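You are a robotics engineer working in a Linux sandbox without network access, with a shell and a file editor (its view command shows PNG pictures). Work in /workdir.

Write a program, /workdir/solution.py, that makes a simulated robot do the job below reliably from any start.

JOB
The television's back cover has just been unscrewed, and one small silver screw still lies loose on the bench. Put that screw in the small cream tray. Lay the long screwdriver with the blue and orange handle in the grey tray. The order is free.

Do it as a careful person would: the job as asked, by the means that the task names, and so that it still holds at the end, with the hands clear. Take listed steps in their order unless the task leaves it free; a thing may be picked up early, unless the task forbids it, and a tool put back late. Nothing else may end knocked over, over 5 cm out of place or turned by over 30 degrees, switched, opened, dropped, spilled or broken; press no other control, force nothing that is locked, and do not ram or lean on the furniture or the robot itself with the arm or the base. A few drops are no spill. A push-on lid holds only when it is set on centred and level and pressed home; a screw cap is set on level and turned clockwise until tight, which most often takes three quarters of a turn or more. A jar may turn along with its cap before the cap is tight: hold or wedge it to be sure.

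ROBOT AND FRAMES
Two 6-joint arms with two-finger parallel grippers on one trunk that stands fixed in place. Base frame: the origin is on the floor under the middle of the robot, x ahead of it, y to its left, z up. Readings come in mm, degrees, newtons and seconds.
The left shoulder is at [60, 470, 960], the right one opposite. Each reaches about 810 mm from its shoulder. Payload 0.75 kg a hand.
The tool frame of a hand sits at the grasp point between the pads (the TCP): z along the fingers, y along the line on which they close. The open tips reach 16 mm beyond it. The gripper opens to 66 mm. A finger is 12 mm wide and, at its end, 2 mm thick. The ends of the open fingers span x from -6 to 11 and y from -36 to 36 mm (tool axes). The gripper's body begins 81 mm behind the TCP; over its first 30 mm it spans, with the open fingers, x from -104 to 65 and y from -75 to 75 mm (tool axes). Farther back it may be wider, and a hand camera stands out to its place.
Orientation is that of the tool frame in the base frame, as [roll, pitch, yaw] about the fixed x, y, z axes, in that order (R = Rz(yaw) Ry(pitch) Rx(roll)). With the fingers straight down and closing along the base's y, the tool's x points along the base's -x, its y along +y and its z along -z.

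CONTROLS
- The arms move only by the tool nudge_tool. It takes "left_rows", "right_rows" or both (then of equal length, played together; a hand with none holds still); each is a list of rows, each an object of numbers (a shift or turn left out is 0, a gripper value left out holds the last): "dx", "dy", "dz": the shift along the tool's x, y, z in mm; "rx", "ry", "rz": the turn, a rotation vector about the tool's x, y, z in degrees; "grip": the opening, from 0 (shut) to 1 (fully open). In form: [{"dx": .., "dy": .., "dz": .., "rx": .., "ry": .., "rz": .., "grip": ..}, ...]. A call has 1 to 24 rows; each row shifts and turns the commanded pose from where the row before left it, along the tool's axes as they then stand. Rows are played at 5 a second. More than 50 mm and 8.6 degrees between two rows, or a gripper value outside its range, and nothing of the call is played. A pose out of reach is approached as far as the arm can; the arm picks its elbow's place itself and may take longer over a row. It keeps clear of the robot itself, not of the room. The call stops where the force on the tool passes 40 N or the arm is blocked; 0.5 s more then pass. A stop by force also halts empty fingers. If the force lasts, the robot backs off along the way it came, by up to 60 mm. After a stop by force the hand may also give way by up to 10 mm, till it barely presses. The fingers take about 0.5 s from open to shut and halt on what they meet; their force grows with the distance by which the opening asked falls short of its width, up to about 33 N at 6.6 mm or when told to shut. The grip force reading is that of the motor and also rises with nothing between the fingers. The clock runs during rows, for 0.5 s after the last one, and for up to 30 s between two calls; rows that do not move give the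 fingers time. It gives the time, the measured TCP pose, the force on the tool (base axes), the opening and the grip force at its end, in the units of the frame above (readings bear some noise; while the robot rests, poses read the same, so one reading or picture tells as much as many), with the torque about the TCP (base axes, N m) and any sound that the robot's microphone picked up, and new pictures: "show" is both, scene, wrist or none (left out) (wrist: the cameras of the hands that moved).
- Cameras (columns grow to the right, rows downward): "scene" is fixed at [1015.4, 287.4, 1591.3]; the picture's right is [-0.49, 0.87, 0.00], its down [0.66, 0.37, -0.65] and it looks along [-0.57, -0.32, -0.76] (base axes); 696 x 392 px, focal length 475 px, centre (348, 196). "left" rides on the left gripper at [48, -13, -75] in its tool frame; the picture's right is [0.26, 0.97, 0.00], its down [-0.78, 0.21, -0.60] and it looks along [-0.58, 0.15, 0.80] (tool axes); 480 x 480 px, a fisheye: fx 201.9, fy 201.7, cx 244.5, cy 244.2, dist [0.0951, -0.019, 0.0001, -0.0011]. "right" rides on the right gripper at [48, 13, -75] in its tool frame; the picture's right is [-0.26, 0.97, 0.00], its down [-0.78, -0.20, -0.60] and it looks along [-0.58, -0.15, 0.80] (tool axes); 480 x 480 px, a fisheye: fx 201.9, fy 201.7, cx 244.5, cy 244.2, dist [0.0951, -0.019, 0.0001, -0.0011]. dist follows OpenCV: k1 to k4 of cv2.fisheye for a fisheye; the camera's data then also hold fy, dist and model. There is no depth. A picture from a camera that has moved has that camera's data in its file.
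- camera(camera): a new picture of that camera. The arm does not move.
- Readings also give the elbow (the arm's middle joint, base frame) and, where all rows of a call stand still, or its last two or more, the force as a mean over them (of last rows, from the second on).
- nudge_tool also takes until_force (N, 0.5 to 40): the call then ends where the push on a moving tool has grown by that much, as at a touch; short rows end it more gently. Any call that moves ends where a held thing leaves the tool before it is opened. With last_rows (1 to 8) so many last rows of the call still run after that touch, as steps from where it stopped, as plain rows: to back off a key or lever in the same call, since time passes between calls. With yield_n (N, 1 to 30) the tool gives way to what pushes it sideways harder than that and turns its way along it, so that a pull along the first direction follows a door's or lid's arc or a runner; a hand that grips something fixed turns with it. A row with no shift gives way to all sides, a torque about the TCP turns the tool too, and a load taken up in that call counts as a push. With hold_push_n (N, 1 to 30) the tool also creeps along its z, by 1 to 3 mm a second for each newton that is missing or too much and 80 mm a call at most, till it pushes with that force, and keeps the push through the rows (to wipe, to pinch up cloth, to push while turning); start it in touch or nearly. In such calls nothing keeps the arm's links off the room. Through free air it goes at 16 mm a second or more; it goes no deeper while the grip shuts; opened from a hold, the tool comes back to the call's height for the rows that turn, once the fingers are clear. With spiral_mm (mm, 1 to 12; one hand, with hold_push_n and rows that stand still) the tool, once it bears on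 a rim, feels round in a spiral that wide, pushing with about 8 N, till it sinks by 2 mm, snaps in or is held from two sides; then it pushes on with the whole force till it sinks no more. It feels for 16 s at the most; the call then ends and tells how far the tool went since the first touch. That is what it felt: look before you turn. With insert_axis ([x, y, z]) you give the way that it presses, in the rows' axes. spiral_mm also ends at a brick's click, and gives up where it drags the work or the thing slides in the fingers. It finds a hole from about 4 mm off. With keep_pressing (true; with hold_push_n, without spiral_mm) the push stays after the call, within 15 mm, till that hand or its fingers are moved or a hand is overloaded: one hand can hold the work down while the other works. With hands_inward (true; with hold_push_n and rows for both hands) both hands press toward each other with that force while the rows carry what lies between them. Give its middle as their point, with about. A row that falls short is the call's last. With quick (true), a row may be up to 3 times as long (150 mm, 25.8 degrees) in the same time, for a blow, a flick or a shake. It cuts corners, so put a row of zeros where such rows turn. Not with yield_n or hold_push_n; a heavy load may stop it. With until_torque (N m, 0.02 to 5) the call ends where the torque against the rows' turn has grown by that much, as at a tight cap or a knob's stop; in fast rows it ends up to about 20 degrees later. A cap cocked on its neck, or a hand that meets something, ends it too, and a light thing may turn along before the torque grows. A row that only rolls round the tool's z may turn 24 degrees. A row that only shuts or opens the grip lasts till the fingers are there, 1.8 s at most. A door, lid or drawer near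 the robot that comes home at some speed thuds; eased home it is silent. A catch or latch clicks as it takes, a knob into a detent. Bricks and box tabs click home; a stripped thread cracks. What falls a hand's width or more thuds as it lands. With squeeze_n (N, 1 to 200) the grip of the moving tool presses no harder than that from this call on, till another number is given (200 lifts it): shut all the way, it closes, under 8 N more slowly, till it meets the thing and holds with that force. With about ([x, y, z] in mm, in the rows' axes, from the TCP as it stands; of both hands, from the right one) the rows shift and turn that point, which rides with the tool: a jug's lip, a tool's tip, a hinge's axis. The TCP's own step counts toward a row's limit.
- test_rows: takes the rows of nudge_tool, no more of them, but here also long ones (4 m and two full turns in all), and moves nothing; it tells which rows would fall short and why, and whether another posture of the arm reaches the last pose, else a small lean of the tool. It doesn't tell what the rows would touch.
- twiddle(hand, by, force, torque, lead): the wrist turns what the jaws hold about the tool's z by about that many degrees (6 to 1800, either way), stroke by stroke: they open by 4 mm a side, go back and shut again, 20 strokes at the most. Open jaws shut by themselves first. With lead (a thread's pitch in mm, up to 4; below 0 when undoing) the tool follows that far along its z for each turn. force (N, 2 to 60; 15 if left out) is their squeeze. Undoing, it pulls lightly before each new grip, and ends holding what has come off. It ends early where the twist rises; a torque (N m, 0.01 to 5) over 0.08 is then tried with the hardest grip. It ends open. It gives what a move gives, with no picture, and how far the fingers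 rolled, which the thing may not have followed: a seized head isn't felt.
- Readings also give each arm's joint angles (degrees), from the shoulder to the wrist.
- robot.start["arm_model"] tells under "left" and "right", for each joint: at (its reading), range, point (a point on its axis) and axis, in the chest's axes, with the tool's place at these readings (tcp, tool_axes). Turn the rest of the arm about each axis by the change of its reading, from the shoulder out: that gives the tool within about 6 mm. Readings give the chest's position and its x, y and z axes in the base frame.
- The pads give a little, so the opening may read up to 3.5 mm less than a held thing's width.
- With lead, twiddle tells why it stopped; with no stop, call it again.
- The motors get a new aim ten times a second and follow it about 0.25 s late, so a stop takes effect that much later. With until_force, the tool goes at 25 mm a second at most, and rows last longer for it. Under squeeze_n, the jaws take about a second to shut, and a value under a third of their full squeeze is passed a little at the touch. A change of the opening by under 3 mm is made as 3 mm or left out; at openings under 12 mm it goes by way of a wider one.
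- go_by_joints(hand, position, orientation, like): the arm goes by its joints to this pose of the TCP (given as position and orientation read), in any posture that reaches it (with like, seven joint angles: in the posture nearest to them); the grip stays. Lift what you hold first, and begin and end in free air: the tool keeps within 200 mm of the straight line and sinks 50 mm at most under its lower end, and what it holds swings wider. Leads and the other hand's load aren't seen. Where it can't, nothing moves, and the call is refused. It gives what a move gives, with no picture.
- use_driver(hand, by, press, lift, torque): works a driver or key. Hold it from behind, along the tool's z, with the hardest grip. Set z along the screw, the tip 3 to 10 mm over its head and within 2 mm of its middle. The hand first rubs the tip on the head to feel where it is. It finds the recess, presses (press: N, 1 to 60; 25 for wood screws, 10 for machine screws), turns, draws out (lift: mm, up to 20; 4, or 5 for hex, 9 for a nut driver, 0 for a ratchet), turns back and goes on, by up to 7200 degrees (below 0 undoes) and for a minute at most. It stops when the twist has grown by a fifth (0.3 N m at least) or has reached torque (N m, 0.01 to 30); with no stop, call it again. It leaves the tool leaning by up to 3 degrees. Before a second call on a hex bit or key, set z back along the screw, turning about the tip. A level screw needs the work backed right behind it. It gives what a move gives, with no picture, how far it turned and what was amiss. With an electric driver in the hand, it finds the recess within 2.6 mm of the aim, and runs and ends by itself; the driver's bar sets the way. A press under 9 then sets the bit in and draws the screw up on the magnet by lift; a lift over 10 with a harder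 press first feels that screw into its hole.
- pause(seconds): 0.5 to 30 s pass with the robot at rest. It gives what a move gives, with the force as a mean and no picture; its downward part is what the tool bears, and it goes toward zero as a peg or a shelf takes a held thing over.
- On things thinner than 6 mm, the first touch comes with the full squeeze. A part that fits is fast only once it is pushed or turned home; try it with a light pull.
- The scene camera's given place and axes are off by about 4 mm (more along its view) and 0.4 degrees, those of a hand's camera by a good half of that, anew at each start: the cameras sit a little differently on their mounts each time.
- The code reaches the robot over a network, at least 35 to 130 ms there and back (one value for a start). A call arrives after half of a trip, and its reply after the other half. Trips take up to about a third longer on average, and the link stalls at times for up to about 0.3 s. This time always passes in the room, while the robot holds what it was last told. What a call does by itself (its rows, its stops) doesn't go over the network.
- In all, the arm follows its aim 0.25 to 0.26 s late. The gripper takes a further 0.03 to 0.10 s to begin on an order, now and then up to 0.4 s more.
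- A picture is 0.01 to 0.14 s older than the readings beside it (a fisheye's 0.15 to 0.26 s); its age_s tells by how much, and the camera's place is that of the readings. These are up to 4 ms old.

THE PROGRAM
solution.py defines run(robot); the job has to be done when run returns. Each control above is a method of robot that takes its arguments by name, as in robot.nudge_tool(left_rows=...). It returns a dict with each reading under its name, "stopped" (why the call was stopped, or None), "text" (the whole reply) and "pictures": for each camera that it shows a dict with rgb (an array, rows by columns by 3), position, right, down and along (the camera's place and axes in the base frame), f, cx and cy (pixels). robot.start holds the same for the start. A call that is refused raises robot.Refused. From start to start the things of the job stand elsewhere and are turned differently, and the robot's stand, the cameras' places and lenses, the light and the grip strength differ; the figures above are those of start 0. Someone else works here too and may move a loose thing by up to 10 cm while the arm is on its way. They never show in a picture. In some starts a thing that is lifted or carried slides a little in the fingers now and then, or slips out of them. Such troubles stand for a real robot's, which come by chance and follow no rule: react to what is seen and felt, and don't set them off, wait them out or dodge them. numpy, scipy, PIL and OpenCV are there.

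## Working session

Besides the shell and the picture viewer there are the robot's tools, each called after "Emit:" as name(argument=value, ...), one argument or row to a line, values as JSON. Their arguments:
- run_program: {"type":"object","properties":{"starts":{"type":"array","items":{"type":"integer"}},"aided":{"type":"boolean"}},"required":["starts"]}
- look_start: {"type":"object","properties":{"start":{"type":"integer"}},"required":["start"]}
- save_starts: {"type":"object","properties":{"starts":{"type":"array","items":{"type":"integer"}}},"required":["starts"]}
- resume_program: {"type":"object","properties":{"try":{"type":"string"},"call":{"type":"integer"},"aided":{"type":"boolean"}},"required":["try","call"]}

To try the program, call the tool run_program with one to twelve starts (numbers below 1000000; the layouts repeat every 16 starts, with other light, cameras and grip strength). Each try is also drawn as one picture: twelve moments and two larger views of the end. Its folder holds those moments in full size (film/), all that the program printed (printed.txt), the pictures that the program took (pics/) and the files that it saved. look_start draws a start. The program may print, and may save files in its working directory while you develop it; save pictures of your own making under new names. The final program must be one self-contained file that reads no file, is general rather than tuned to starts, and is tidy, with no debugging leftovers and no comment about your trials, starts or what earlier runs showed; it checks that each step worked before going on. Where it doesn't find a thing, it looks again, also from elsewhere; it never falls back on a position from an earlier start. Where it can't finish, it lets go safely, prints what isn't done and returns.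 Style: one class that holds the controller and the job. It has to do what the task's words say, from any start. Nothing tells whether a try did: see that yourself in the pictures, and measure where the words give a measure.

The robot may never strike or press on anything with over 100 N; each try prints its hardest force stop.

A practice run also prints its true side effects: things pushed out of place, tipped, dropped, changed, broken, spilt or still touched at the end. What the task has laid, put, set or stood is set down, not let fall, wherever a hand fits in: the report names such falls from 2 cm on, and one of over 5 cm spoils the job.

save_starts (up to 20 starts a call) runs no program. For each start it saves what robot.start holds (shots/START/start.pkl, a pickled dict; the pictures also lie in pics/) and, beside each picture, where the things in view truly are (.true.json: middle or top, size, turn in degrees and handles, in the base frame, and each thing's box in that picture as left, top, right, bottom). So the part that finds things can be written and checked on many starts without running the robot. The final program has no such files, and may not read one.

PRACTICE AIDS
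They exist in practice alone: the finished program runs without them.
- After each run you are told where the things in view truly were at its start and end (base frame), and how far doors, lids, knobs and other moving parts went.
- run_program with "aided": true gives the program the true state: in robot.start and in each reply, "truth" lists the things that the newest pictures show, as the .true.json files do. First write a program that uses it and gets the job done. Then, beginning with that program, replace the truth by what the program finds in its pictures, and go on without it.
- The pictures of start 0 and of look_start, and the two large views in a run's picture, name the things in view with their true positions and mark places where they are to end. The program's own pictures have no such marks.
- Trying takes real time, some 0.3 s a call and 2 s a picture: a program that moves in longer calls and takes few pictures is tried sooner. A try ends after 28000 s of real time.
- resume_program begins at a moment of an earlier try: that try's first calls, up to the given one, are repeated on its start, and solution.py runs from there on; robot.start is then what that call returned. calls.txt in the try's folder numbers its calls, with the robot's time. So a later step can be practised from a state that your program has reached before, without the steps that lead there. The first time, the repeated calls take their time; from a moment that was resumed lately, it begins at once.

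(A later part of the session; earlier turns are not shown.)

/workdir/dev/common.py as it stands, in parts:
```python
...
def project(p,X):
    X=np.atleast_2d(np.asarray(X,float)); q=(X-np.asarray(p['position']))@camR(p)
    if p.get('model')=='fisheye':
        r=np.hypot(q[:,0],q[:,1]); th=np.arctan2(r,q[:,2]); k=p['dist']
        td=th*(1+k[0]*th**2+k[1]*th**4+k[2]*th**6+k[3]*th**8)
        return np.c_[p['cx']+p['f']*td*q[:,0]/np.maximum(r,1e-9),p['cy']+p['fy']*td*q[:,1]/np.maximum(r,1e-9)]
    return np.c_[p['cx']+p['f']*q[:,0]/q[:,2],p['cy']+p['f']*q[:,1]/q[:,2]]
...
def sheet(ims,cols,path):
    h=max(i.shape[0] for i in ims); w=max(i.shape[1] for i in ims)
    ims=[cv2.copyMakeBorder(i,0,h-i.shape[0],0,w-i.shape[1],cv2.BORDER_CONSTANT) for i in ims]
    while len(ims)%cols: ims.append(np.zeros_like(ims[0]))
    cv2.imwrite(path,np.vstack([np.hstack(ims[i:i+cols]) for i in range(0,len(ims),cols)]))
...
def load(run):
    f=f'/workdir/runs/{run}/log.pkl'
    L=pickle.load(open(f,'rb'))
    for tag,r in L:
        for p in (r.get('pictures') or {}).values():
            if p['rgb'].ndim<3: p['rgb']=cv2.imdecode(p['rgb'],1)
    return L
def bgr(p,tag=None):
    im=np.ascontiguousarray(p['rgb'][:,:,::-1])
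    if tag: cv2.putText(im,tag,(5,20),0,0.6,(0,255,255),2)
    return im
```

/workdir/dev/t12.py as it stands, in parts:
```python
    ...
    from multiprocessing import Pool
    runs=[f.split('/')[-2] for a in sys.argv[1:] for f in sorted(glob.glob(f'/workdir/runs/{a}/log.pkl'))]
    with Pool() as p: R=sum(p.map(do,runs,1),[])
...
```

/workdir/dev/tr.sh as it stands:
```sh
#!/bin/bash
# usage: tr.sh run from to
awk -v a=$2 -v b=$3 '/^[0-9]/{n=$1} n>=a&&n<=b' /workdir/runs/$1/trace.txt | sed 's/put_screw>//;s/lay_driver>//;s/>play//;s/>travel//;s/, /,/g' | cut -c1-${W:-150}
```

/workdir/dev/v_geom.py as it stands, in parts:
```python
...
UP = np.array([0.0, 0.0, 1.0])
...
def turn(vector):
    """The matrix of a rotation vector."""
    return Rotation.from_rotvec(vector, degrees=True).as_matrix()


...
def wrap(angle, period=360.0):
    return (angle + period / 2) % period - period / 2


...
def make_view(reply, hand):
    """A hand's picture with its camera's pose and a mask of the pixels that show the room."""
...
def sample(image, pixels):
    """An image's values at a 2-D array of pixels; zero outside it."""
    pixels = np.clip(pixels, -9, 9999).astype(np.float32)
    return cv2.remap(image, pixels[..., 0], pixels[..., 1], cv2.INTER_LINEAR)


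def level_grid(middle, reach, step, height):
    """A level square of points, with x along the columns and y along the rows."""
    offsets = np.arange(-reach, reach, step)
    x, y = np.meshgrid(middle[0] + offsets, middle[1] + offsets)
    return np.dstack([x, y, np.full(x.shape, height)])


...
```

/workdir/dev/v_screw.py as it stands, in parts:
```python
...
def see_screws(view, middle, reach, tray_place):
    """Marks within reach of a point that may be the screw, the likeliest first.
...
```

Emit:
run_program(
  starts=[16,17,18,19],
  aided=true,
)

```text
start 16: the program ran to its end; ended at 448 s after 321 calls; force stops 4, the hardest at 57 N; side effects: none; picture: runs/012_start16/film.png
truly, at the start (base frame, mm): screw tray top [355.0, 268.0, 722.0], turned 85.0 degrees; cross-head screwdriver middle [512.0, -89.0, 733.0], turned 114.0 degrees; scrap tray top [570.0, -430.0, 722.0], turned -90.0 degrees; screw tray middle [355.0, 268.0, 729.0], turned 85.0 degrees
truly, at the end (base frame, mm): cover screw middle [503.0, 236.0, 723.0], turned 142.0 degrees; screw tray top [355.0, 268.0, 722.0], turned 85.0 degrees; cross-head screwdriver middle [555.0, -430.0, 736.0], turned 121.0 degrees; scrap tray top [570.0, -432.0, 722.0], turned -90.0 degrees; scrap tray middle [570.0, -432.0, 745.0], turned -90.0 degrees; multimeter dial middle [631.0, -663.0, 753.0], turned to 0.0 degrees (shut 0.0, open 340.0); power supply board middle [742.0, -520.0, 727.0], turned -169.0 degrees; dark green circuit board middle [722.0, -571.0, 722.0], turned 147.0 degrees; black multimeter middle [635.0, -658.0, 735.0], turned -142.0 degrees; black lead plug middle [593.0, -693.0, 751.0], turned -142.0 degrees; black test lead middle [589.0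, -669.0, 727.0]; screw tray middle [355.0, 268.0, 729.0], turned 85.0 degrees; red test probe middle [787.0, -620.0, 735.0], turned -8.0 degrees; red test lead middle [562.0, -703.0, 722.0]; radio circuit board middle [759.0, -634.0, 728.0], turned -115.0 degrees; black test probe middle [786.0, -642.0, 734.0], turned -34.0 degrees
truly, parts that move: yellow notebook cover turns from 0 (shut) to 180 (open) degrees: -0 at the start, -0 to -0 on the way, -0 at the end; blue notebook cover turns from 0 (shut) to 180 (open) degrees: -0 at the start, -0 to -0 on the way, -0 at the end; timer second key slides from 0 (shut) to 2 (open) mm: -0 at the start, -0 to -0 on the way, -0 at the end; multimeter dial turns from 0 (shut) to 340 (open) degrees: 0 at the start, 0 to 0 on the way, 0 at the end
FAULTS mid mid
Setback: the fingers shut to 0.0 mm
Setback: stopped in row 15 (left hand): the arm was blocked; the commanded pose is now the measured one
Setback: stopped in row 3 (left hand): the force on the tool passed its limit at 51 N (the readings are from after the stop); the commanded pose is now the measured one
Setback: stopped in row 4 (left hand): the force on the tool passed its limit at 53 N (the readings are from after the stop); the commanded pose is now the measured one
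Setback: stopped in row 16 (left hand): the arm was blocked (hand on something outside); the commanded pose is now the measured one
Setback: the screw is no longer in its place
Setback: stopped in row 3 (left hand): the force on the tool passed its limit at 43 N (the readings are from after the stop); the commanded pose is now the measured one
Setback: stopped in row 3 (left hand): the force on the tool passed its limit at 57 N (the readings are from after the stop); the commanded pose is now the measured one
Not done: the screw is not seen in the cream tray.
Setback: the held thing slipped out
Setback: the held thing slipped out
Setback: the held thing slipped out
Done: the screwdriver is in the grey tray.

start 17: the program ran to its end; ended at 269 s after 196 calls; force stops 8, the hardest at 40 N; side effects: none; picture: runs/012_start17/film.png
truly, at the start (base frame, mm): cover screw middle [407.0, 413.0, 723.0], turned -129.0 degrees; screw tray top [230.0, 354.0, 722.0], turned 55.0 degrees; cross-head screwdriver middle [362.0, -39.0, 733.0], turned 114.0 degrees; scrap tray top [420.0, -380.0, 722.0], turned -90.0 degrees; screw tray middle [230.0, 354.0, 729.0], turned 55.0 degrees; television back cover middle [641.0, 103.0, 933.0], turned -59.0 degrees; blue mains tester middle [465.0, 524.0, 727.0], turned -87.0 degrees; tube television middle [641.0, 103.0, 878.0], turned -59.0 degrees; yellow notebook cover middle [589.0, 568.0, 728.0], turned to -0.0 degrees (shut 0.0, open 180.0); yellow notebook middle [589.0, 567.0, 725.0], turned -80.0 degrees
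truly, at the end (base frame, mm): screw tray top [230.0, 354.0, 722.0], turned 55.0 degrees; cross-head screwdriver middle [409.0, -382.0, 736.0], turned 119.0 degrees; scrap tray top [420.0, -380.0, 722.0], turned -90.0 degrees; timer minute key middle [683.0, 659.0, 743.0], slid to -0.0 (shut 0.0, open 2.0); blue notebook cover middle [556.0, 686.0, 725.0], turned to -0.0 degrees (shut 0.0, open 180.0); blue notebook middle [556.0, 685.0, 722.0], turned -72.0 degrees; timer second key middle [687.0, 640.0, 743.0], slid to -0.0 (shut 0.0, open 2.0); scrap tray middle [420.0, -380.0, 745.0], turned -90.0 degrees; pink kitchen timer middle [712.0, 645.0, 743.0], turned -78.0 degrees; yellow notebook cover middle [589.0, 568.0, 728.0], turned to -0.0 degrees (shut 0.0, open 180.0); multimeter dial middle [481.0, -613.0, 753.0], turned to 0.0 degrees (shut 0.0, open 340.0); yellow notebook middle [589.0, 567.0, 725.0], turned -80.0 degrees; power supply board middle [592.0, -470.0, 727.0], turned -169.0 degrees; dark green circuit board middle [572.0, -521.0, 722.0], turned 147.0 degrees; black multimeter middle [485.0, -608.0, 735.0], turned -142.0 degrees; black test lead middle [439.0, -619.0, 727.0]
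truly, parts that move: yellow notebook cover turns from 0 (shut) to 180 (open) degrees: -0 at the start, -0 to -0 on the way, -0 at the end; blue notebook cover turns from 0 (shut) to 180 (open) degrees: -0 at the start, -0 to -0 on the way, -0 at the end; timer start key slides from 0 (shut) to 2 (open) mm: -0 at the start, -0 to -0 on the way, -0 at the end; timer second key slides from 0 (shut) to 2 (open) mm: -0 at the start, -0 to -0 on the way, -0 at the end; timer minute key slides from 0 (shut) to 2 (open) mm: -0 at the start, -0 to -0 on the way, -0 at the end; multimeter dial turns from 0 (shut) to 340 (open) degrees: 0 at the start, 0 to 0 on the way, 0 at the end
FAULTS wall over
Setback: laid by the wall
Setback: stopped in row 2 (left hand): the force on the tool passed its limit at 40 N (the readings are from after the stop); the commanded pose is now the measured one
Setback: stopped in row 2 (left hand): the force on the tool passed its limit at 40 N (the readings are from after the stop); the commanded pose is now the measured one
Setback: stopped in row 2 (left hand): the force on the tool passed its limit at 40 N (the readings are from after the stop); the commanded pose is now the measured one
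Setback: stopped in row 2 (left hand): the force on the tool passed its limit at 40 N (the readings are from after the stop); the commanded pose is now the measured one
Setback: a pose is out of reach
Setback: stopped in row 3 (left hand): the force on the tool passed its limit at 40 N (the readings are from after the stop); the commanded pose is now the measured one
Setback: stopped in row 2 (left hand): the force on the tool passed its limit at 40 N (the readings are from after the stop); the commanded pose is now the measured one
Setback: stopped in row 2 (left hand): the force on the tool passed its limit at 40 N (the readings are from after the stop); the commanded pose is now the measured one
Setback: stopped in row 1 (left hand): the force on the tool passed its limit at 40 N (the readings are from after the stop); the commanded pose is now the measured one
Not done: the screw is not seen in the cream tray.
Setback: the held thing slipped out
Done: the screwdriver is in the grey tray.

start 18: the program ran to its end; ended at 323 s after 245 calls; force stops 1, the hardest at 40 N; side effects: none; picture: runs/012_start18/film.png
truly, at the start (base frame, mm): cover screw middle [457.0, 463.0, 723.0], turned -129.0 degrees; screw tray top [281.0, 382.0, 722.0], turned 30.0 degrees; cross-head screwdriver middle [412.0, 11.0, 733.0], turned 114.0 degrees; screw tray middle [281.0, 382.0, 729.0], turned 30.0 degrees; television back cover middle [691.0, 153.0, 933.0], turned -59.0 degrees; tube television middle [691.0, 153.0, 878.0], turned -59.0 degrees; blue mains tester middle [515.0, 574.0, 727.0], turned -87.0 degrees
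truly, at the end (base frame, mm): cover screw middle [301.0, 339.0, 723.0], turned 82.0 degrees; screw tray top [281.0, 382.0, 722.0], turned 30.0 degrees; cross-head screwdriver middle [458.0, -328.0, 736.0], turned 119.0 degrees; scrap tray top [470.0, -330.0, 722.0], turned -90.0 degrees; scrap tray middle [470.0, -330.0, 745.0], turned -90.0 degrees; yellow notebook cover middle [639.0, 618.0, 728.0], turned to -0.0 degrees (shut 0.0, open 180.0); yellow notebook middle [639.0, 617.0, 725.0], turned -80.0 degrees; multimeter dial middle [531.0, -563.0, 753.0], turned to 0.0 degrees (shut 0.0, open 340.0); power supply board middle [642.0, -420.0, 727.0], turned -169.0 degrees; dark green circuit board middle [623.0, -471.0, 722.0], turned 147.0 degrees; black multimeter middle [535.0, -558.0, 735.0], turned -142.0 degrees; blue mains tester middle [515.0, 574.0, 727.0], turned -87.0 degrees; black test lead middle [489.0, -569.0, 727.0]; red test probe middle [687.0, -520.0, 735.0], turned -8.0 degrees; red test lead middle [462.0, -603.0, 722.0]; radio circuit board middle [659.0, -534.0, 728.0], turned -115.0 degrees
truly, parts that move: yellow notebook cover turns from 0 (shut) to 180 (open) degrees: -0 at the start, -0 to -0 on the way, -0 at the end; blue notebook cover turns from 0 (shut) to 180 (open) degrees: -0 at the start, -0 to -0 on the way, -0 at the end; timer start key slides from 0 (shut) to 2 (open) mm: -0 at the start, -0 to -0 on the way, -0 at the end; timer second key slides from 0 (shut) to 2 (open) mm: -0 at the start, -0 to -0 on the way, -0 at the end; timer minute key slides from 0 (shut) to 2 (open) mm: -0 at the start, -0 to -0 on the way, -0 at the end; multimeter dial turns from 0 (shut) to 340 (open) degrees: 0 at the start, 0 to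 0 on the way, 0 at the end
FAULTS rim tip
Setback: the held thing slipped out
Setback: a pose is out of reach
Setback: a pose is out of reach
Setback: a pose is out of reach
Setback: a pose is out of reach
Setback: a pose is out of reach
Setback: stopped in row 2 (left hand): the force on the tool passed its limit at 40 N (the readings are from after the stop); the commanded pose is now the measured one
Setback: a pose is out of reach
Setback: a pose is out of reach
Not done: the screw is not seen in the cream tray.
Setback: the held thing slipped out
Setback: the held thing slipped out
Setback: the held thing slipped out
Setback: the held thing slipped out
Done: the screwdriver is in the grey tray.

start 19: the program ran to its end; ended at 176 s after 132 calls; force stops 0; side effects: none; picture: runs/012_start19/film.png
truly, at the start (base frame, mm): cover screw middle [457.0, 463.0, 723.0], turned -129.0 degrees; screw tray top [291.0, 434.0, 722.0], turned 13.0 degrees; cross-head screwdriver middle [412.0, 11.0, 733.0], turned 114.0 degrees; scrap tray top [470.0, -330.0, 722.0], turned -90.0 degrees; screw tray middle [291.0, 434.0, 729.0], turned 13.0 degrees; television back cover middle [691.0, 153.0, 933.0], turned -59.0 degrees; blue mains tester middle [515.0, 574.0, 727.0], turned -87.0 degrees; scrap tray middle [470.0, -330.0, 745.0], turned -90.0 degrees; tube television middle [691.0, 153.0, 878.0], turned -59.0 degrees
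truly, at the end (base frame, mm): cover screw middle [290.0, 436.0, 726.0], turned -63.0 degrees; screw tray top [291.0, 434.0, 722.0], turned 13.0 degrees; cross-head screwdriver middle [455.0, -331.0, 736.0], turned 119.0 degrees; scrap tray top [470.0, -330.0, 722.0], turned -90.0 degrees; screw tray middle [291.0, 434.0, 729.0], turned 13.0 degrees; scrap tray middle [470.0, -330.0, 745.0], turned -90.0 degrees; multimeter dial middle [531.0, -563.0, 753.0], turned to 0.0 degrees (shut 0.0, open 340.0); power supply board middle [642.0, -420.0, 727.0], turned -169.0 degrees; dark green circuit board middle [622.0, -471.0, 722.0], turned 147.0 degrees; black multimeter middle [535.0, -558.0, 735.0], turned -142.0 degrees; black lead plug middle [493.0, -593.0, 751.0], turned -142.0 degrees; black test lead middle [489.0, -569.0, 727.0]; red lead plug middle [505.0, -608.0, 750.0], turned -142.0 degrees; red test lead middle [462.0, -603.0, 722.0]; red test probe middle [687.0, -520.0, 735.0], turned -8.0 degrees; radio circuit board middle [659.0, -534.0, 728.0], turned -115.0 degrees
truly, parts that move: yellow notebook cover turns from 0 (shut) to 180 (open) degrees: -0 at the start, -0 to -0 on the way, -0 at the end; blue notebook cover turns from 0 (shut) to 180 (open) degrees: -0 at the start, -0 to -0 on the way, -0 at the end; timer start key slides from 0 (shut) to 2 (open) mm: -0 at the start, -0 to -0 on the way, -0 at the end; timer second key slides from 0 (shut) to 2 (open) mm: -0 at the start, -0 to -0 on the way, -0 at the end; timer minute key slides from 0 (shut) to 2 (open) mm: -0 at the start, -0 to -0 on the way, -0 at the end; multimeter dial turns from 0 (shut) to 340 (open) degrees: 0 at the start, 0 to 0 on the way, 0 at the end
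FAULTS stale_tray butt
Done: the screw is in the cream tray.
Setback: the held thing slipped out
Done: the screwdriver is in the grey tray.
```

```bash
cd /workdir && W=135 dev/tr.sh 012_start16 26 112 | grep -v -E ">lower |ease|test_rows" | sed 's/find_screw>look_from/fs/;s/find_tray>check_tray>look_from/ct/' | head -90
```

```text
27 39.0 pick_screw>pick_screw>grasp [547.3,368.3,737.0,-51.2,0.3,0.9] F [-3.9,2.6,0.3] w 0.0 26.3 
28 40.2 pick_screw>pick_screw>grasp>open [547.2,368.3,737.0,-51.2,0.3,0.9] F [7.9,-1.4,-0.8] w 30.0 0.1 
29 41.8 withdraw>rise>move [544.3,369.0,772.8,-51.3,0.5,1.7] F [17.9,-2.8,-7.7] w 30.0 0.1 
30 42.8 withdraw>rise>move [545.0,368.8,782.4,-51.2,0.4,1.3] F [10.5,-1.5,-8.4] w 30.0 0.0 
31 44.0 withdraw>open [544.8,368.5,783.1,-51.2,0.3,1.4] F [3.8,-0.9,-8.2] w 66.0 0.0 
32 45.8 ct>rise>move [543.4,368.5,836.5,-51.2,0.3,1.8] F [-1.7,-0.3,-7.7] w 66.0 0.0 
33 48.3 ct>move [392.8,265.7,854.7,0.3,0.3,-1.1] F [14.3,-6.5,-3.2] w 66.0 0.1 
34 49.1 ct>look [392.6,265.7,854.7,0.3,0.3,-1.1] F [12.8,-7.6,-3.5] w 66.0 0.0 
    see_tray ([350.9,262.9,90.0],[0.0,-0.7],[0.57,0.72,0.73,0.79])
35 50.6 fs>rise>move [389.0,267.1,875.8,0.3,0.5,-0.8] F [-1.2,1.0,-9.8] w 66.0 0.1 
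36 52.6 fs>move [343.9,415.9,955.8,-0.1,-0.8,-1.2] F [12.7,-4.0,-1.1] w 66.0 0.1 
37 53.4 fs>look [343.7,416.0,955.7,-0.1,-0.9,-1.2] F [12.9,-3.3,-0.4] w 66.0 0.1 
    see_screws [([435.2,209.4],[153.6,3.9],False),([246.6,213.6],[81.1,4.2],False)]
38 55.7 fs>move [465.5,500.0,958.2,-0.2,-0.4,-0.5] F [-15.0,-2.2,-3.2] w 66.0 0.0 
39 56.9 fs>move [473.4,501.5,924.7,0.3,0.0,-0.4] F [1.7,1.2,6.2] w 66.0 0.1 
40 57.7 fs>look [473.2,501.4,924.4,0.3,0.0,-0.4] F [1.0,0.8,6.6] w 66.0 0.1 
    see_screws [([517.8,240.4],[-153.6,2.0],False),([437.1,684.4],[137.6,3.9],False)]
41 60.5 fs>move [514.2,244.0,869.2,26.3,0.6,0.8] F [-18.5,9.7,-1.3] w 66.0 0.1 
42 62.0 fs>move [521.7,239.1,809.9,26.4,-0.2,-0.5] F [3.0,-0.3,4.7] w 66.0 0.0 
43 62.8 fs>look [521.6,239.1,809.5,26.4,-0.2,-0.4] F [2.8,-0.5,4.7] w 66.0 0.0 
    see_screws [([438.4,155.3],[113.7,1.9],False),([500.7,229.8],[-163.7,2.5],False)]
44 64.1 pick_screw>pick_screw>open [521.2,238.9,808.8,26.4,-0.2,-0.4] F [4.5,-1.3,5.0] w 30.0 0.1 
45 67.7 pick_screw>pick_screw>move [494.6,215.5,795.9,-13.7,-0.1,-1.0] F [-7.8,4.0,0.0] w 30.0 0.1 stopped in row 15 (left hand): the a
46 68.9 withdraw>open [494.4,216.1,796.1,-13.4,-0.0,-0.9] F [-10.0,5.9,0.4] w 66.0 0.1 
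47 70.5 ct>rise>move [490.6,218.4,822.3,-13.3,1.0,0.7] F [-1.7,1.7,-8.6] w 66.0 0.0 
48 71.7 ct>rise>move [495.4,216.1,840.3,-13.3,-0.1,-1.1] F [9.0,-5.0,-4.4] w 66.0 0.1 
49 73.3 ct>move [391.0,261.5,854.5,-0.2,-0.2,-0.8] F [13.5,-8.0,-3.8] w 66.0 0.1 
50 74.1 ct>look [390.8,261.5,854.5,-0.2,-0.2,-0.8] F [13.8,-7.5,-3.8] w 66.0 0.0 
    see_tray ([350.4,263.2,90.1],[0.0,-0.7],[0.55,0.71,0.73,0.77])
51 75.7 fs>rise>move [386.3,264.2,876.3,-0.2,0.1,-0.5] F [-1.0,0.9,-8.5] w 66.0 0.0 
52 77.7 fs>move [343.0,417.0,953.4,-0.1,-1.2,-1.1] F [12.9,-4.4,-0.5] w 66.0 0.0 
53 78.6 fs>look [342.8,417.0,953.3,-0.1,-1.2,-1.1] F [13.0,-3.4,-0.4] w 66.0 0.0 
    see_screws [([246.0,215.2],[90.0,4.2],False),([275.2,275.0],[72.2,4.8],False)]
54 80.9 fs>move [464.3,501.3,956.2,0.2,-0.8,-0.5] F [-15.2,-2.2,-3.6] w 66.0 0.1 
55 82.1 fs>move [474.3,501.5,926.0,0.2,0.2,-0.4] F [2.7,1.4,6.0] w 66.0 0.0 
56 82.9 fs>look [473.5,501.5,925.0,0.2,0.2,-0.2] F [3.7,1.1,5.5] w 66.0 0.2 
    see_screws [([518.0,240.6],[-159.4,2.5],False),([436.9,684.3],[154.7,4.1],False)]
57 85.8 fs>move [515.4,243.7,868.1,20.1,0.4,0.5] F [-18.7,9.9,-1.0] w 66.0 0.1 
58 87.2 fs>move [522.2,238.2,810.5,20.7,-0.1,-0.4] F [4.9,-1.4,4.9] w 66.0 0.0 
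59 88.0 fs>look [522.0,238.2,810.2,20.7,-0.1,-0.4] F [3.2,-1.2,4.8] w 66.0 0.0 
    see_screws [([500.9,229.9],[-165.9,2.0],False),([436.2,157.2],[113.0,2.2],False)]
60 89.3 pick_screw>pick_screw>open [521.8,237.9,809.3,20.7,-0.1,-0.5] F [4.4,-1.7,4.6] w 30.0 0.0 
61 90.9 pick_screw>pick_screw>move [508.9,238.4,780.6,16.0,-0.2,-0.6] F [1.9,9.6,15.2] w 30.0 0.1 
62 92.1 pick_screw>pick_screw>move [508.6,237.7,779.6,15.6,-0.2,-0.9] F [2.0,13.7,19.9] w 30.0 0.1 
63 93.3 pick_screw>pick_screw>move [508.8,237.5,779.4,15.5,-0.2,-1.0] F [4.7,20.1,26.8] w 30.0 0.1 
64 94.2 pick_screw>pick_screw>look [508.9,237.5,779.4,15.5,-0.2,-1.0] F [2.9,20.4,27.0] w 30.0 0.1 
    see_screws [([500.3,231.4],[-158.5,2.3],False)]
65 95.4 pick_screw>pick_screw>move [507.0,237.2,779.4,16.4,-0.3,-0.7] F [-9.7,4.1,-0.6] w 30.0 0.1 stopped in row 3 (left hand): the fo
66 96.4 withdraw>rise>move [506.6,237.8,779.3,16.4,-0.3,-0.5] F [-2.4,1.6,-2.6] w 30.0 0.1 
67 97.6 withdraw>open [506.5,237.8,779.5,16.4,-0.2,-0.5] F [-2.2,1.3,-3.2] w 66.0 0.0 
68 99.5 ct>rise>move [503.1,239.3,827.5,16.4,0.4,0.7] F [-2.1,1.5,-8.4] w 66.0 0.0 
69 100.5 ct>rise>move [506.8,238.5,840.5,16.4,0.1,-0.7] F [5.7,-2.1,-6.1] w 66.0 0.0 
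70 102.3 ct>move [390.8,262.5,855.0,0.7,-0.5,-1.1] F [14.3,-7.3,-2.9] w 66.0 0.1 
71 103.1 ct>look [390.6,262.5,855.0,0.7,-0.5,-1.1] F [13.9,-7.8,-4.1] w 66.0 0.0 
    see_tray ([349.7,262.4,90.1],[-0.3,-0.4],[0.62,0.68,0.72,0.76])
72 104.7 fs>rise>move [386.0,263.4,875.8,0.4,-0.3,-0.8] F [-1.8,1.1,-9.0] w 66.0 0.1 
73 106.7 fs>move [344.8,417.2,955.6,-0.3,-1.0,-0.9] F [12.7,-4.2,0.2] w 66.0 0.0 
74 107.5 fs>look [344.5,417.3,955.5,-0.3,-1.0,-0.9] F [12.4,-3.7,-0.6] w 66.0 0.1 
    see_screws [([398.8,302.3],[90.7,4.2],False),([247.3,214.4],[84.0,4.4],False)]
75 109.8 fs>move [466.3,499.3,960.5,-0.0,-0.4,-0.1] F [-16.0,-1.7,-4.2] w 66.0 0.1 
76 111.0 fs>move [473.0,501.4,923.2,0.0,0.1,-0.7] F [3.2,1.5,6.4] w 66.0 0.0 
77 111.8 fs>look [472.9,501.3,922.9,0.0,0.1,-0.7] F [2.9,1.4,5.4] w 66.0 0.1 
    see_screws [([518.2,240.1],[-148.7,1.9],False),([436.9,683.7],[145.0,3.9],False)]
78 114.7 fs>move [517.4,242.2,868.1,31.5,0.3,0.4] F [-17.9,10.5,-1.7] w 66.0 0.1 
79 116.1 fs>move [520.5,239.6,810.0,31.3,0.0,-0.2] F [4.2,-1.1,5.8] w 66.0 0.2 
80 117.0 fs>look [520.2,239.7,809.3,31.3,0.0,-0.2] F [5.0,-0.9,5.2] w 66.0 0.1 
    see_screws [([501.7,229.9],[-168.0,2.1],False),([440.3,152.7],[111.8,2.1],False)]
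81 118.2 pick_screw>pick_screw>open [520.4,239.4,808.8,31.3,-0.2,-0.3] F [4.6,-3.0,4.7] w 30.0 0.0 
82 120.1 pick_screw>pick_screw>move [509.6,237.3,780.6,13.9,-0.2,-0.7] F [2.0,6.8,12.9] w 30.0 0.0 
83 121.3 pick_screw>pick_screw>move [509.1,237.8,778.7,13.2,-0.1,-0.8] F [3.3,12.9,18.0] w 30.0 0.1 
84 122.5 pick_screw>pick_screw>move [508.3,237.4,777.6,13.1,-0.1,-0.8] F [-1.5,21.0,21.2] w 30.0 0.1 
85 123.3 pick_screw>pick_screw>look [508.2,237.4,777.5,13.1,-0.0,-0.7] F [-1.5,21.5,22.2] w 30.0 0.1 
    see_screws [([500.2,232.0],[-157.7,2.2],False)]
86 124.7 pick_screw>pick_screw>move [502.7,235.8,777.5,16.8,-0.1,-0.3] F [3.5,-1.5,0.9] w 30.0 0.1 stopped in row 4 (left hand): the fo
87 125.8 withdraw>rise>move [500.1,237.3,778.0,16.7,0.3,0.4] F [-9.5,5.0,-3.6] w 30.0 0.0 
88 127.0 withdraw>open [501.1,237.7,778.5,16.7,0.5,0.2] F [2.6,-0.7,-2.0] w 66.0 0.0 
89 129.0 ct>rise>move [497.9,238.9,828.1,16.8,0.9,1.1] F [-1.6,1.9,-8.6] w 66.0 0.1 
90 130.0 ct>rise>move [501.1,236.9,839.9,16.8,0.4,0.2] F [1.2,-1.3,-6.5] w 66.0 0.1 
91 131.6 ct>move [390.3,264.3,856.0,0.3,-0.3,-0.9] F [13.9,-7.2,-3.3] w 66.0 0.1 
92 132.5 ct>look [389.6,263.7,856.0,0.1,-0.2,-0.9] F [13.0,-8.1,-3.1] w 66.0 0.1 
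    see_tray ([350.4,263.2,90.1],[0.0,-0.7],[0.74,0.77,0.79,0.79])
93 134.0 fs>rise>move [385.8,264.5,876.2,0.1,0.0,-0.7] F [-0.9,1.8,-8.9] w 66.0 0.1 
94 136.1 fs>move [345.0,416.6,953.4,-0.3,-1.2,-0.9] F [13.4,-4.1,-0.7] w 66.0 0.1 
95 136.9 fs>look [344.8,416.7,953.3,-0.3,-1.2,-0.8] F [12.3,-3.4,-1.1] w 66.0 0.1 
    see_screws [([247.7,215.2],[76.9,4.5],False),([398.8,302.4],[91.2,4.9],False)]
96 139.2 fs>move [466.4,499.1,956.7,0.1,-0.5,-0.5] F [-15.2,-2.2,-3.8] w 66.0 0.0 
97 140.4 fs>move [473.2,501.4,924.2,-0.0,0.0,-0.5] F [3.3,1.2,5.5] w 66.0 0.1 
98 141.3 fs>look [473.1,501.4,923.9,-0.0,0.0,-0.4] F [2.4,1.1,6.6] w 66.0 0.1 
    see_screws [([518.1,240.2],[-150.1,1.8],False),([436.8,683.9],[146.1,4.0],False)]
99 144.1 fs>move [515.2,245.2,870.2,29.9,0.5,0.7] F [-17.2,9.7,-1.0] w 66.0 0.1 
```

```bash
cd /workdir && W=150 dev/tr.sh 012_start17 24 75 | grep -v -E ">lower |ease|test_rows" | sed 's/find_screw>look_from/fs/;s/find_tray>check_tray>look_from/ct/' | head -40; echo;  W=150 dev/tr.sh 012_start18 28 62 | grep -v -E ">lower |ease|test_rows" | sed 's/find_screw>look_from/fs/;s/find_tray>check_tray>look_from/ct/' | head -45
```

```text
31 37.6 pick_screw>pick_screw>grasp [407.6,415.0,735.8,-55.5,0.2,0.5] F [2.2,-0.2,0.1] w 2.3 21.4 
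32 39.1 place_screw>rise>move [403.7,415.7,774.5,-55.6,0.5,1.6] F [9.0,-1.5,-9.5] w 2.3 21.6 
33 40.1 place_screw>rise>move [406.0,415.0,781.3,-55.6,0.2,1.0] F [5.5,-0.9,-9.5] w 2.3 21.0 
34 45.2 place_screw>move [284.2,322.0,783.5,51.7,0.5,-0.9] F [9.7,-4.6,-8.0] w 2.3 21.1 
35 46.8 place_screw>move [282.0,317.2,773.2,52.1,-0.4,-1.1] F [-1.2,1.9,6.2] w 2.3 21.5 
36 48.0 place_screw>move [279.2,318.0,765.9,51.4,-0.4,0.0] F [-2.7,0.3,6.0] w 2.3 20.8 
43 54.3 place_screw>open [277.9,320.6,737.4,51.8,0.2,0.2] F [-6.1,2.9,7.1] w 9.0 0.1 
44 56.0 place_screw>rise>move [274.4,323.0,782.4,51.7,0.8,1.3] F [0.0,0.7,-11.2] w 9.0 0.0 
45 57.0 place_screw>rise>move [278.5,320.5,790.8,52.2,0.2,0.2] F [4.0,-1.3,-8.6] w 9.0 0.1 
46 58.4 withdraw>open [278.9,319.5,791.1,52.4,0.1,0.0] F [5.4,-4.7,-7.1] w 65.5 0.0 
47 59.9 ct>rise>move [278.0,320.3,837.1,51.9,0.4,0.3] F [0.1,-0.2,-11.1] w 65.5 0.1 
48 62.1 ct>move [271.8,351.9,850.8,0.1,-0.4,-0.6] F [9.1,-6.3,-6.4] w 65.5 0.0 
49 62.9 ct>look [271.7,352.0,850.8,0.1,-0.4,-0.6] F [7.8,-6.5,-7.7] w 65.5 0.1 
    see_tray ([234.5,354.5,51.7],[-0.4,0.7],[0.61,0.62,0.67,0.8])
50 64.2 fs>move [298.4,322.9,854.4,0.1,-0.6,-0.8] F [-8.5,6.8,0.8] w 65.5 0.1 
51 64.9 fs>look [298.7,322.3,854.8,0.1,-0.7,-0.8] F [-8.2,5.9,-0.6] w 65.5 0.0 
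    see_screws [([218.5,198.5],[72.9,5.3],False),([215.2,267.6],[157.4,5.8],False)]
52 67.1 fs>move [425.2,411.2,849.7,0.2,-0.1,0.4] F [-12.3,0.6,1.3] w 65.5 0.0 
53 67.8 fs>look [425.4,411.3,849.8,0.2,-0.1,0.3] F [-10.1,1.9,1.1] w 65.5 0.1 
    see_screws [([443.4,296.6],[-150.9,8.4],False),([492.4,420.1],[52.6,9.0],False)]
54 69.4 fs>rise>move [421.9,411.7,866.8,0.1,0.2,2.2] F [0.0,0.2,-9.1] w 65.5 0.1 
55 70.6 fs>rise>move [426.3,412.0,880.2,-0.0,0.1,0.3] F [1.4,0.8,-9.3] w 65.5 0.0 
56 72.1 fs>move [344.6,420.2,954.8,-0.0,-0.1,-1.0] F [13.2,-1.2,-1.5] w 65.5 0.1 
57 72.9 fs>look [344.4,420.2,954.8,-0.0,-0.0,-1.0] F [13.6,-2.2,-1.6] w 65.5 0.1 
    see_screws [([286.2,347.3],[64.5,5.5],False),([240.7,238.3],[78.2,5.6],False)]
58 74.9 fs>move [465.8,499.5,959.5,-0.0,-0.4,-0.8] F [-13.9,-2.0,-3.5] w 65.5 0.0 
59 76.0 fs>move [473.1,501.8,924.0,-0.1,-0.0,-0.4] F [1.7,-0.6,6.1] w 65.5 0.0 
60 76.8 fs>look [473.0,501.7,923.7,-0.1,-0.0,-0.3] F [0.8,1.1,6.3] w 65.5 0.0 
    see_screws [([678.6,635.8],[106.2,5.0],False),([530.0,377.4],[56.6,7.1],False)]
61 79.0 fs>move [327.5,556.9,892.5,0.3,-0.5,1.3] F [13.3,3.0,-1.8] w 65.5 0.1 
62 79.7 fs>look [327.3,556.9,892.5,0.3,-0.5,1.3] F [12.1,3.5,-1.9] w 65.5 0.1 
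    see_screws [([323.9,754.9],[146.0,4.2],False),([500.1,625.3],[102.3,6.3],False)]
63 82.5 fs>move [568.9,570.9,928.0,-0.2,0.1,-0.6] F [-20.2,-3.7,-3.1] w 65.5 0.1 
64 83.2 fs>look [569.1,570.9,928.2,-0.2,0.1,-0.6] F [-20.5,-3.7,-3.3] w 65.5 0.0 
    see_screws [([616.3,816.4],[86.1,2.0],False),([756.6,644.3],[-173.6,5.4],False)]
65 85.6 fs>move [599.2,715.8,898.5,51.2,0.5,-0.9] F [-13.1,-6.3,-0.1] w 65.5 0.0 
66 86.4 fs>move [596.6,717.7,898.2,51.9,0.2,-0.4] F [-13.7,-7.3,2.3] w 65.5 0.1 
67 87.4 fs>move [593.4,717.5,885.3,52.6,-0.6,0.9] F [15.8,7.1,-1.6] w 65.5 0.1 stopped in row 2 (left hand): the force on the tool p
68 88.3 withdraw>open [593.2,717.3,884.2,52.6,-0.6,1.1] F [15.2,5.9,-1.0] w 65.5 0.0 
69 92.6 ct>move [269.5,357.8,885.6,0.2,1.8,-0.9] F [10.9,-3.9,-1.7] w 65.5 0.1 

28 33.7 place_screw>rise>move [451.0,460.4,773.9,-48.7,-0.0,1.4] F [8.6,-0.5,-9.9] w 2.2 32.8 
29 34.6 place_screw>rise>move [452.7,460.4,782.0,-48.7,-0.1,0.7] F [2.8,-0.7,-9.9] w 2.2 33.0 
30 38.2 place_screw>drop>move [305.1,338.2,784.4,0.2,0.9,-0.7] F [10.7,-5.1,-8.4] w 2.2 32.9 
31 39.5 place_screw [305.2,338.1,784.7,0.4,1.1,-1.0] F [9.3,-3.1,-7.6] w 46.5 0.0 
32 40.9 place_screw>drop [304.8,337.6,784.8,0.3,0.9,-0.9] F [6.8,-5.9,-7.4] w 0.0 22.8 
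33 42.2 withdraw>open [303.8,338.3,784.4,0.2,1.0,-0.8] F [2.7,-1.7,-9.9] w 66.0 0.1 
34 44.0 ct>rise>move [302.0,339.9,836.5,0.4,1.3,-0.5] F [-0.1,0.0,-11.6] w 66.0 0.1 
35 45.2 ct>move [313.5,366.9,848.4,-0.2,-0.2,-0.2] F [1.0,-1.7,-11.1] w 66.0 0.0 
36 45.9 ct>look [313.6,367.0,849.0,-0.2,-0.2,-0.2] F [0.9,-2.2,-11.1] w 66.0 0.1 
    see_tray ([278.5,370.4,32.7],[1.3,1.2],[0.53,0.61,0.61,0.64])
37 47.2 fs>move [326.2,340.2,858.6,-0.0,-0.9,-1.6] F [-8.7,5.8,0.1] w 66.0 0.1 
38 47.9 fs>look [326.4,340.1,858.7,-0.0,-0.9,-1.6] F [-9.8,5.6,0.2] w 66.0 0.1 
    see_screws [([337.6,301.5],[-170.1,3.9],False),([244.1,189.0],[78.4,5.1],False)]
39 50.3 fs>move [473.5,455.3,848.8,0.1,-0.1,0.2] F [-14.2,-0.6,0.2] w 66.0 0.2 
40 51.1 fs>look [474.3,455.3,848.9,0.1,-0.1,0.2] F [-14.0,-0.9,0.4] w 66.0 0.1 
    see_screws [([709.5,515.2],[49.1,3.0],False),([592.4,415.3],[64.4,7.8],False)]
41 53.6 fs>move [662.7,500.1,873.9,37.6,0.2,-2.5] F [-28.6,-1.2,10.7] w 66.0 0.0 
42 54.4 fs>move [660.2,500.8,871.1,38.3,0.1,-1.6] F [-18.7,-1.6,13.4] w 66.0 0.0 
43 55.1 fs>move [661.4,501.3,860.7,38.4,0.1,-1.4] F [-1.8,-0.6,9.5] w 66.0 0.1 
44 56.1 withdraw>open [661.4,501.6,861.0,38.5,0.1,-1.4] F [-10.5,-1.7,9.1] w 66.0 0.0 
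45 59.6 ct>move [311.5,370.8,835.8,0.6,0.7,2.7] F [13.5,-3.7,-4.5] w 66.0 0.0 
46 60.6 ct>move [313.2,370.7,849.8,0.1,-0.1,-0.0] F [14.0,-3.7,-4.7] w 66.0 0.1 
47 61.3 ct>look [313.1,370.7,849.8,0.0,-0.1,-0.0] F [12.6,-3.7,-5.0] w 66.0 0.0 
    see_tray ([279.1,369.7,32.8],[1.1,0.9],[0.51,0.56,0.61,0.63])
48 65.0 fs>move [660.1,488.7,858.0,-0.2,-0.6,-0.8] F [-6.4,-1.0,3.3] w 66.0 0.0 
49 65.7 fs>move [660.5,488.7,858.6,-0.1,-0.6,-0.9] F [-5.5,-0.6,2.1] w 66.0 0.1 
50 66.5 fs>move [659.5,489.3,849.0,-0.2,-0.7,-0.1] F [0.0,-1.2,-1.5] w 66.0 0.1 
51 67.4 withdraw>open [658.2,489.3,846.8,-0.2,-0.7,0.3] F [1.1,-1.6,-2.2] w 66.0 0.1 
52 71.0 ct>move [314.6,372.9,849.3,0.2,0.4,-0.3] F [13.5,-3.6,-5.4] w 66.0 0.1 
53 71.8 ct>look [314.0,373.3,848.4,0.1,0.4,-0.3] F [10.9,-3.1,-5.9] w 66.0 0.1 
    see_tray ([277.8,369.8,32.7],[1.3,1.5],[0.51,0.58,0.61,0.65])
54 75.2 fs>move [661.3,479.7,862.5,-0.1,-0.3,-1.5] F [-17.4,-0.2,0.4] w 66.0 0.0 
55 75.9 fs>move [661.8,480.8,873.4,-0.1,-0.2,-2.2] F [-28.4,-1.5,4.9] w 66.0 0.0 
56 76.7 fs>move [663.8,480.9,880.2,-0.1,-0.2,-3.0] F [-22.6,-1.5,9.1] w 66.0 0.0 
57 77.6 withdraw>open [663.9,481.0,880.4,-0.0,-0.2,-3.0] F [-23.2,-1.6,8.9] w 66.0 0.1 
58 81.2 ct>move [310.2,372.8,864.5,-0.3,0.7,3.2] F [12.6,-3.7,-4.0] w 66.0 0.1 
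59 82.2 ct>move [313.9,370.2,853.1,0.4,-0.3,-1.0] F [8.2,-3.0,0.7] w 66.0 0.0 
60 82.9 ct>look [313.8,370.2,853.1,0.4,-0.3,-1.0] F [8.0,-1.4,1.3] w 66.0 0.1 
    see_tray ([277.0,371.9,32.7],[2.1,1.9],[0.54,0.57,0.62,0.71])
61 88.3 fs>move [662.9,468.6,866.7,-0.2,-0.6,-2.0] F [-23.9,0.8,6.7] w 66.0 0.0 
62 89.1 fs>move [662.5,468.5,877.4,-0.2,-0.6,-2.5] F [-26.8,-0.4,11.5] w 66.0 0.1 
```

```bash
cd /workdir && W=135 dev/tr.sh 012_start16 7 27 | sed 's/find_screw>look_from/fs/;s/find_tray>check_tray>look_from/ct/;s/pick_screw>pick_screw/ps/'; python - <<'E'
import sys; sys.path.insert(0,'/workdir/dev')
from common import *
ims=[]
L=load('012_start16')
for n,(tag,r) in enumerate(L[:46]):
    if r.get('pictures') and n>6:
        t=[t for t in r.get('truth',[]) if t['name']=='cover screw']
        print(n,tag[-30:],t and (t[0]['centre'],t[0]['yaw']))
        if n<36: ims.append(bgr(r['pictures']['left'],str(n)))
for run,ns in (('012_start17',(49,51,53)),('012_start18',(36,38))):
    L=load(run)
    for n in ns: ims.append(bgr(L[n][1]['pictures']['left'],f'{run} {n}'))
sheet(ims[-8:],4,'/tmp/a.png')
E
```

```text
7 12.2 fs>rise>move [394.2,284.4,865.3,-0.2,1.0,1.6] F [-1.6,0.2,-9.4] w 66.0 0.1 
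8 13.4 fs>rise>move [401.0,280.5,880.2,-0.3,-0.2,-0.2] F [-0.9,-0.2,-9.2] w 66.0 0.0 
9 15.4 fs>move [342.3,418.9,953.4,-0.0,-0.9,-0.9] F [14.5,-3.4,0.4] w 66.0 0.0 
10 16.2 fs>look [342.1,418.9,953.3,-0.0,-0.9,-0.9] F [12.3,-3.9,-0.5] w 66.0 0.0 
    see_screws [([555.4,374.5],[-158.7,3.3],False),([245.5,216.4],[88.0,4.3],False)]
11 18.8 fs>move [553.9,376.9,882.8,21.4,-0.1,-0.4] F [-19.3,4.3,-1.0] w 66.0 0.1 
12 20.2 fs>move [559.7,374.1,809.5,21.5,-0.1,-0.4] F [3.9,-0.2,6.0] w 66.0 0.1 
13 21.1 fs>look [559.5,374.1,809.2,21.5,-0.1,-0.4] F [4.4,0.1,4.3] w 66.0 0.0 
    see_screws [([553.3,357.5],[125.4,1.6],False),([592.9,275.3],[76.5,7.8],False)]
14 22.4 ps>open [559.1,373.8,809.0,21.6,-0.1,-0.4] F [1.5,0.7,5.5] w 30.0 0.1 
15 27.2 ps>move [553.7,357.5,773.0,-54.6,-0.1,-0.2] F [4.4,-1.3,4.3] w 30.0 0.1 
16 28.0 ps>look [553.5,357.5,772.7,-54.6,-0.1,-0.2] F [5.5,-1.4,5.3] w 30.0 0.1 
    see_screws [([551.0,366.0],[129.0,1.7],False)]
    test_rows every row is in reach
17 29.7 ps>move [551.0,363.0,760.2,-51.7,0.1,0.1] F [4.7,-2.0,5.1] w 30.0 0.1 
18 30.7 ps>lower [551.2,364.5,753.9,-51.0,0.2,0.0] F [5.0,-2.2,5.5] w 30.0 0.0 
19 31.7 ps>lower [550.6,366.5,748.2,-50.6,0.0,-0.0] F [4.4,-0.6,4.3] w 30.0 0.1 
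20 32.7 ps>lower [549.6,366.5,741.8,-50.6,0.0,0.1] F [2.0,-0.9,4.0] w 30.0 0.0 
21 33.5 ps>lower [547.9,366.5,736.7,-51.1,-0.1,0.6] F [-13.1,1.9,6.4] w 30.0 0.1 
22 34.3 ps>lower [548.6,366.5,736.4,-51.1,-0.1,0.4] F [-5.0,0.8,8.6] w 29.7 0.0 
23 35.1 ps>lower>ease [548.5,366.4,736.5,-51.2,-0.2,0.5] F [-15.1,1.4,4.3] w 30.0 0.1 
24 36.0 ps>lower>ease [548.2,366.6,736.5,-51.2,-0.1,0.7] F [-10.6,1.5,1.6] w 30.0 0.1 
25 36.8 ps>lower>ease [547.5,367.0,736.6,-51.2,-0.1,0.8] F [-6.5,0.7,0.5] w 30.0 0.0 
26 37.6 ps>lower>ease [547.1,367.2,736.7,-51.2,-0.1,0.9] F [-9.0,1.7,0.7] w 30.0 0.0 
27 39.0 ps>grasp [547.3,368.3,737.0,-51.2,0.3,0.9] F [-3.9,2.6,0.3] w 0.0 26.3 
10 crew>find_screw>look_from>look []
13 crew>find_screw>look_from>look ([557.0, 363.0, 723.0], -129.0)
16 rew>pick_screw>pick_screw>look ([557.0, 363.0, 723.0], -129.0)
34 tray>check_tray>look_from>look ([503.0, 236.0, 723.0], 142.0)
37 crew>find_screw>look_from>look []
40 crew>find_screw>look_from>look ([503.0, 236.0, 723.0], 142.0)
43 crew>find_screw>look_from>look ([503.0, 236.0, 723.0], 142.0)
```

View /tmp/a.png

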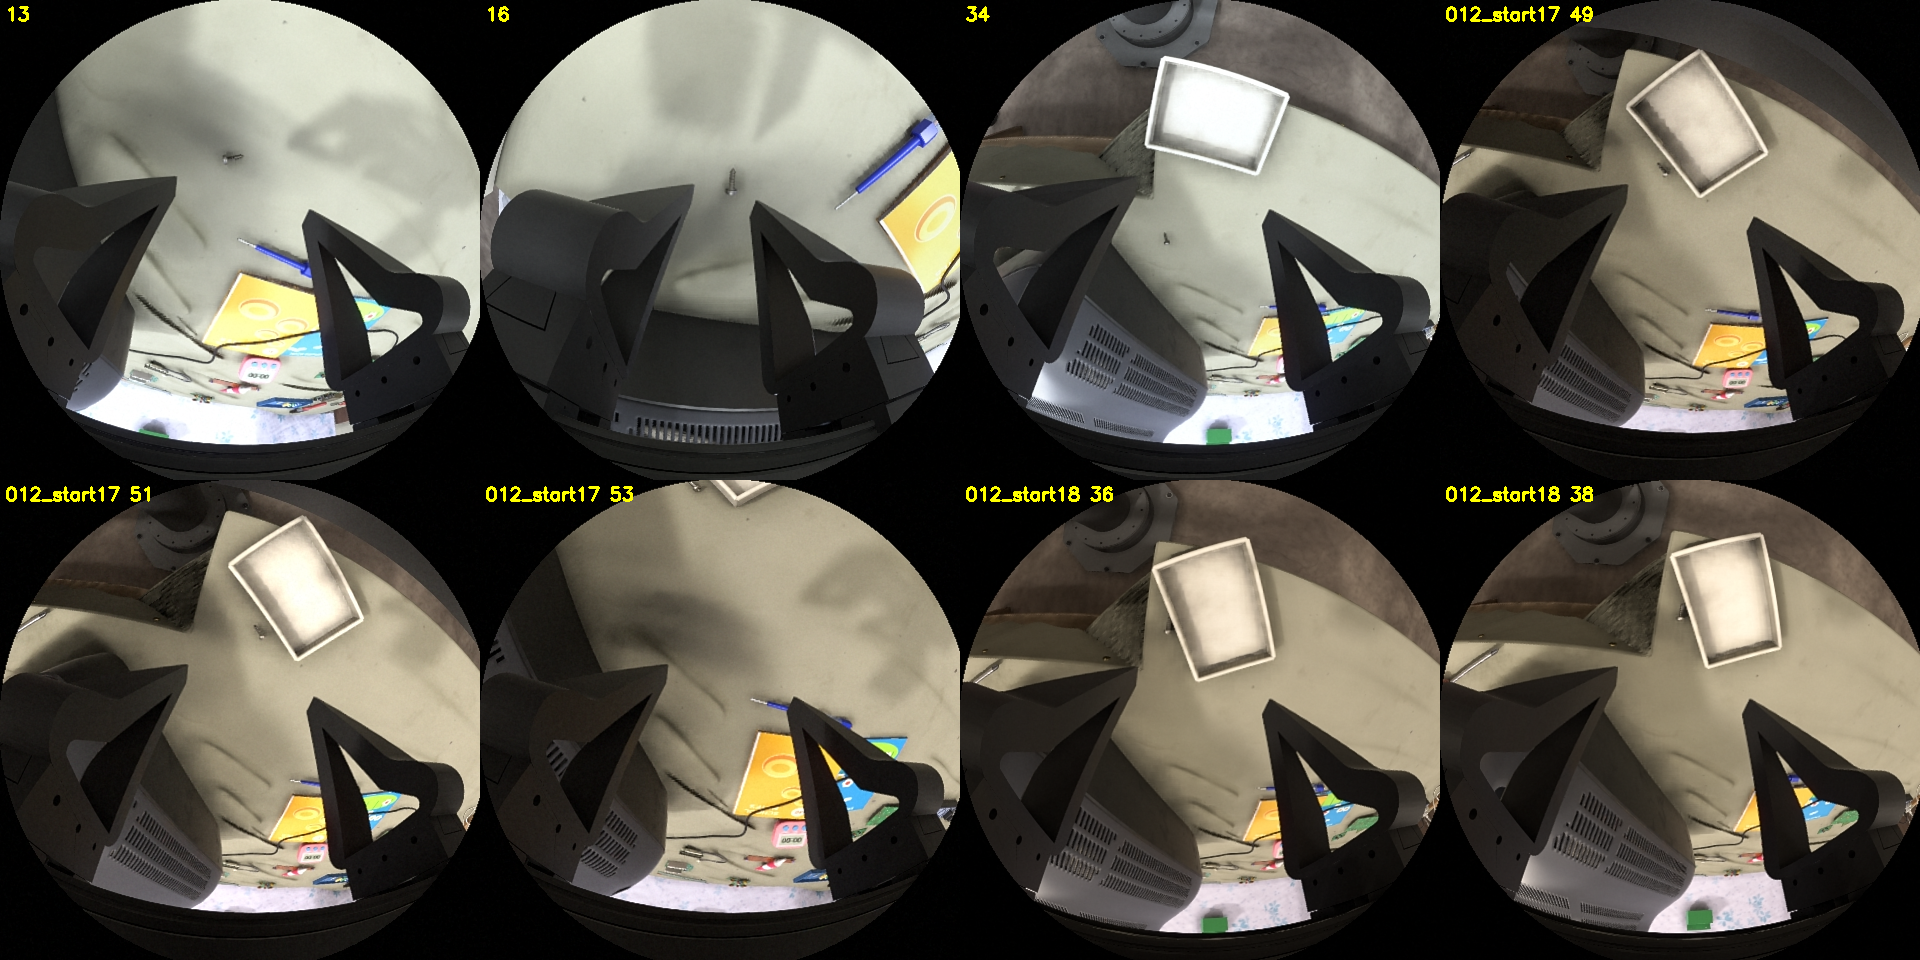

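```bash
cd /workdir && cat > dev/t14.py <<'E'
import sys,glob,pickle,re,ast; sys.path.insert(0,'/workdir/dev')
from common import load, bgr, sheet
from v_screw import *
ims=[]; ims2=[]
for f in sorted(sum([glob.glob(f'/workdir/runs/{a}/log.pkl') for a in sys.argv[1:]],[])):
    run=f.split('/')[-2]; L=load(run); got=set()
    for tag,r in L:
        if 'pick_screw>look' in tag and 1 not in got:
            got.add(1); v=make_view(r,'left'); m=see_screws(v,v.tcp,25,np.array([0,0,0.]))[0]
            g=level_grid([0,0],16,0.2,0)@turn(UP*wrap(m.yaw+52,180)).T@turn(UP*-52).T+m.position
            im=cv2.resize(sample(v.rgb,project(v,g))[:,:,::-1],(160,160)); cv2.putText(im,run[9:],(2,12),0,0.45,(0,255,255)); cv2.circle(im,(80,80),1,(0,0,255),-1); ims.append(im)
        if 'place_screw>look' in tag and 2 not in got:
            got.add(2); v=make_view(r,'left')
            g=level_grid([0,0],16,0.2,0)*[-1,1,1]@v.tool.T+v.tcp+13*v.tool[:,2]
            im=cv2.resize(sample(v.rgb,project(v,g))[:,:,::-1],(160,160)); im=cv2.convertScaleAbs(im,alpha=1.5);cv2.putText(im,run[9:]+' %.1f'%r['left_gripper_width'],(2,12),0,0.45,(0,255,255)); cv2.circle(im,(80,80),1,(0,0,255),-1); ims2.append(im)
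sheet(ims+ims2,11,'/tmp/a.png')
E
python dev/t14.py '007*' '008*' '010*' '012*'; python - <<'E'
import sys; sys.path.insert(0,'/workdir/dev')
from common import *
L=load('012_start16')
print([t for t in L[13][1]['truth'] if t['name']=='cover screw'],[t for t in L[16][1]['truth'] if 'tele' in t['name']])
E
```

```text
[{'name': 'cover screw', 'centre': [557.0, 363.0, 723.0], 'size': [8.0, 8.0, 17.0], 'yaw': -129.0, 'tilt': 80, 'foot_top_z': [716.0, 730.0]}] [{'name': 'tube television', 'centre': [791.0, 53.0, 878.0], 'size': [486.0, 460.0, 316.0], 'yaw': -59.0, 'tilt': 0, 'foot_top_z': [720.0, 1036.0]}, {'name': 'television back cover', 'centre': [791.0, 53.0, 933.0], 'size': [486.0, 460.0, 225.0], 'yaw': -59.0, 'tilt': 0, 'foot_top_z': [820.0, 1045.0]}]Traceback (most recent call last):
  File "/workdir/dev/t14.py", line 13, in <module>
    got.add(2); v=make_view(r,'left')
                  ~~~~~~~~~^^^^^^^^^^
  File "/workdir/dev/v_geom.py", line 117, in make_view
    picture = reply["pictures"][hand]
              ~~~~~~~~~~~~~~~~~^^^^^^
KeyError: 'left'
```

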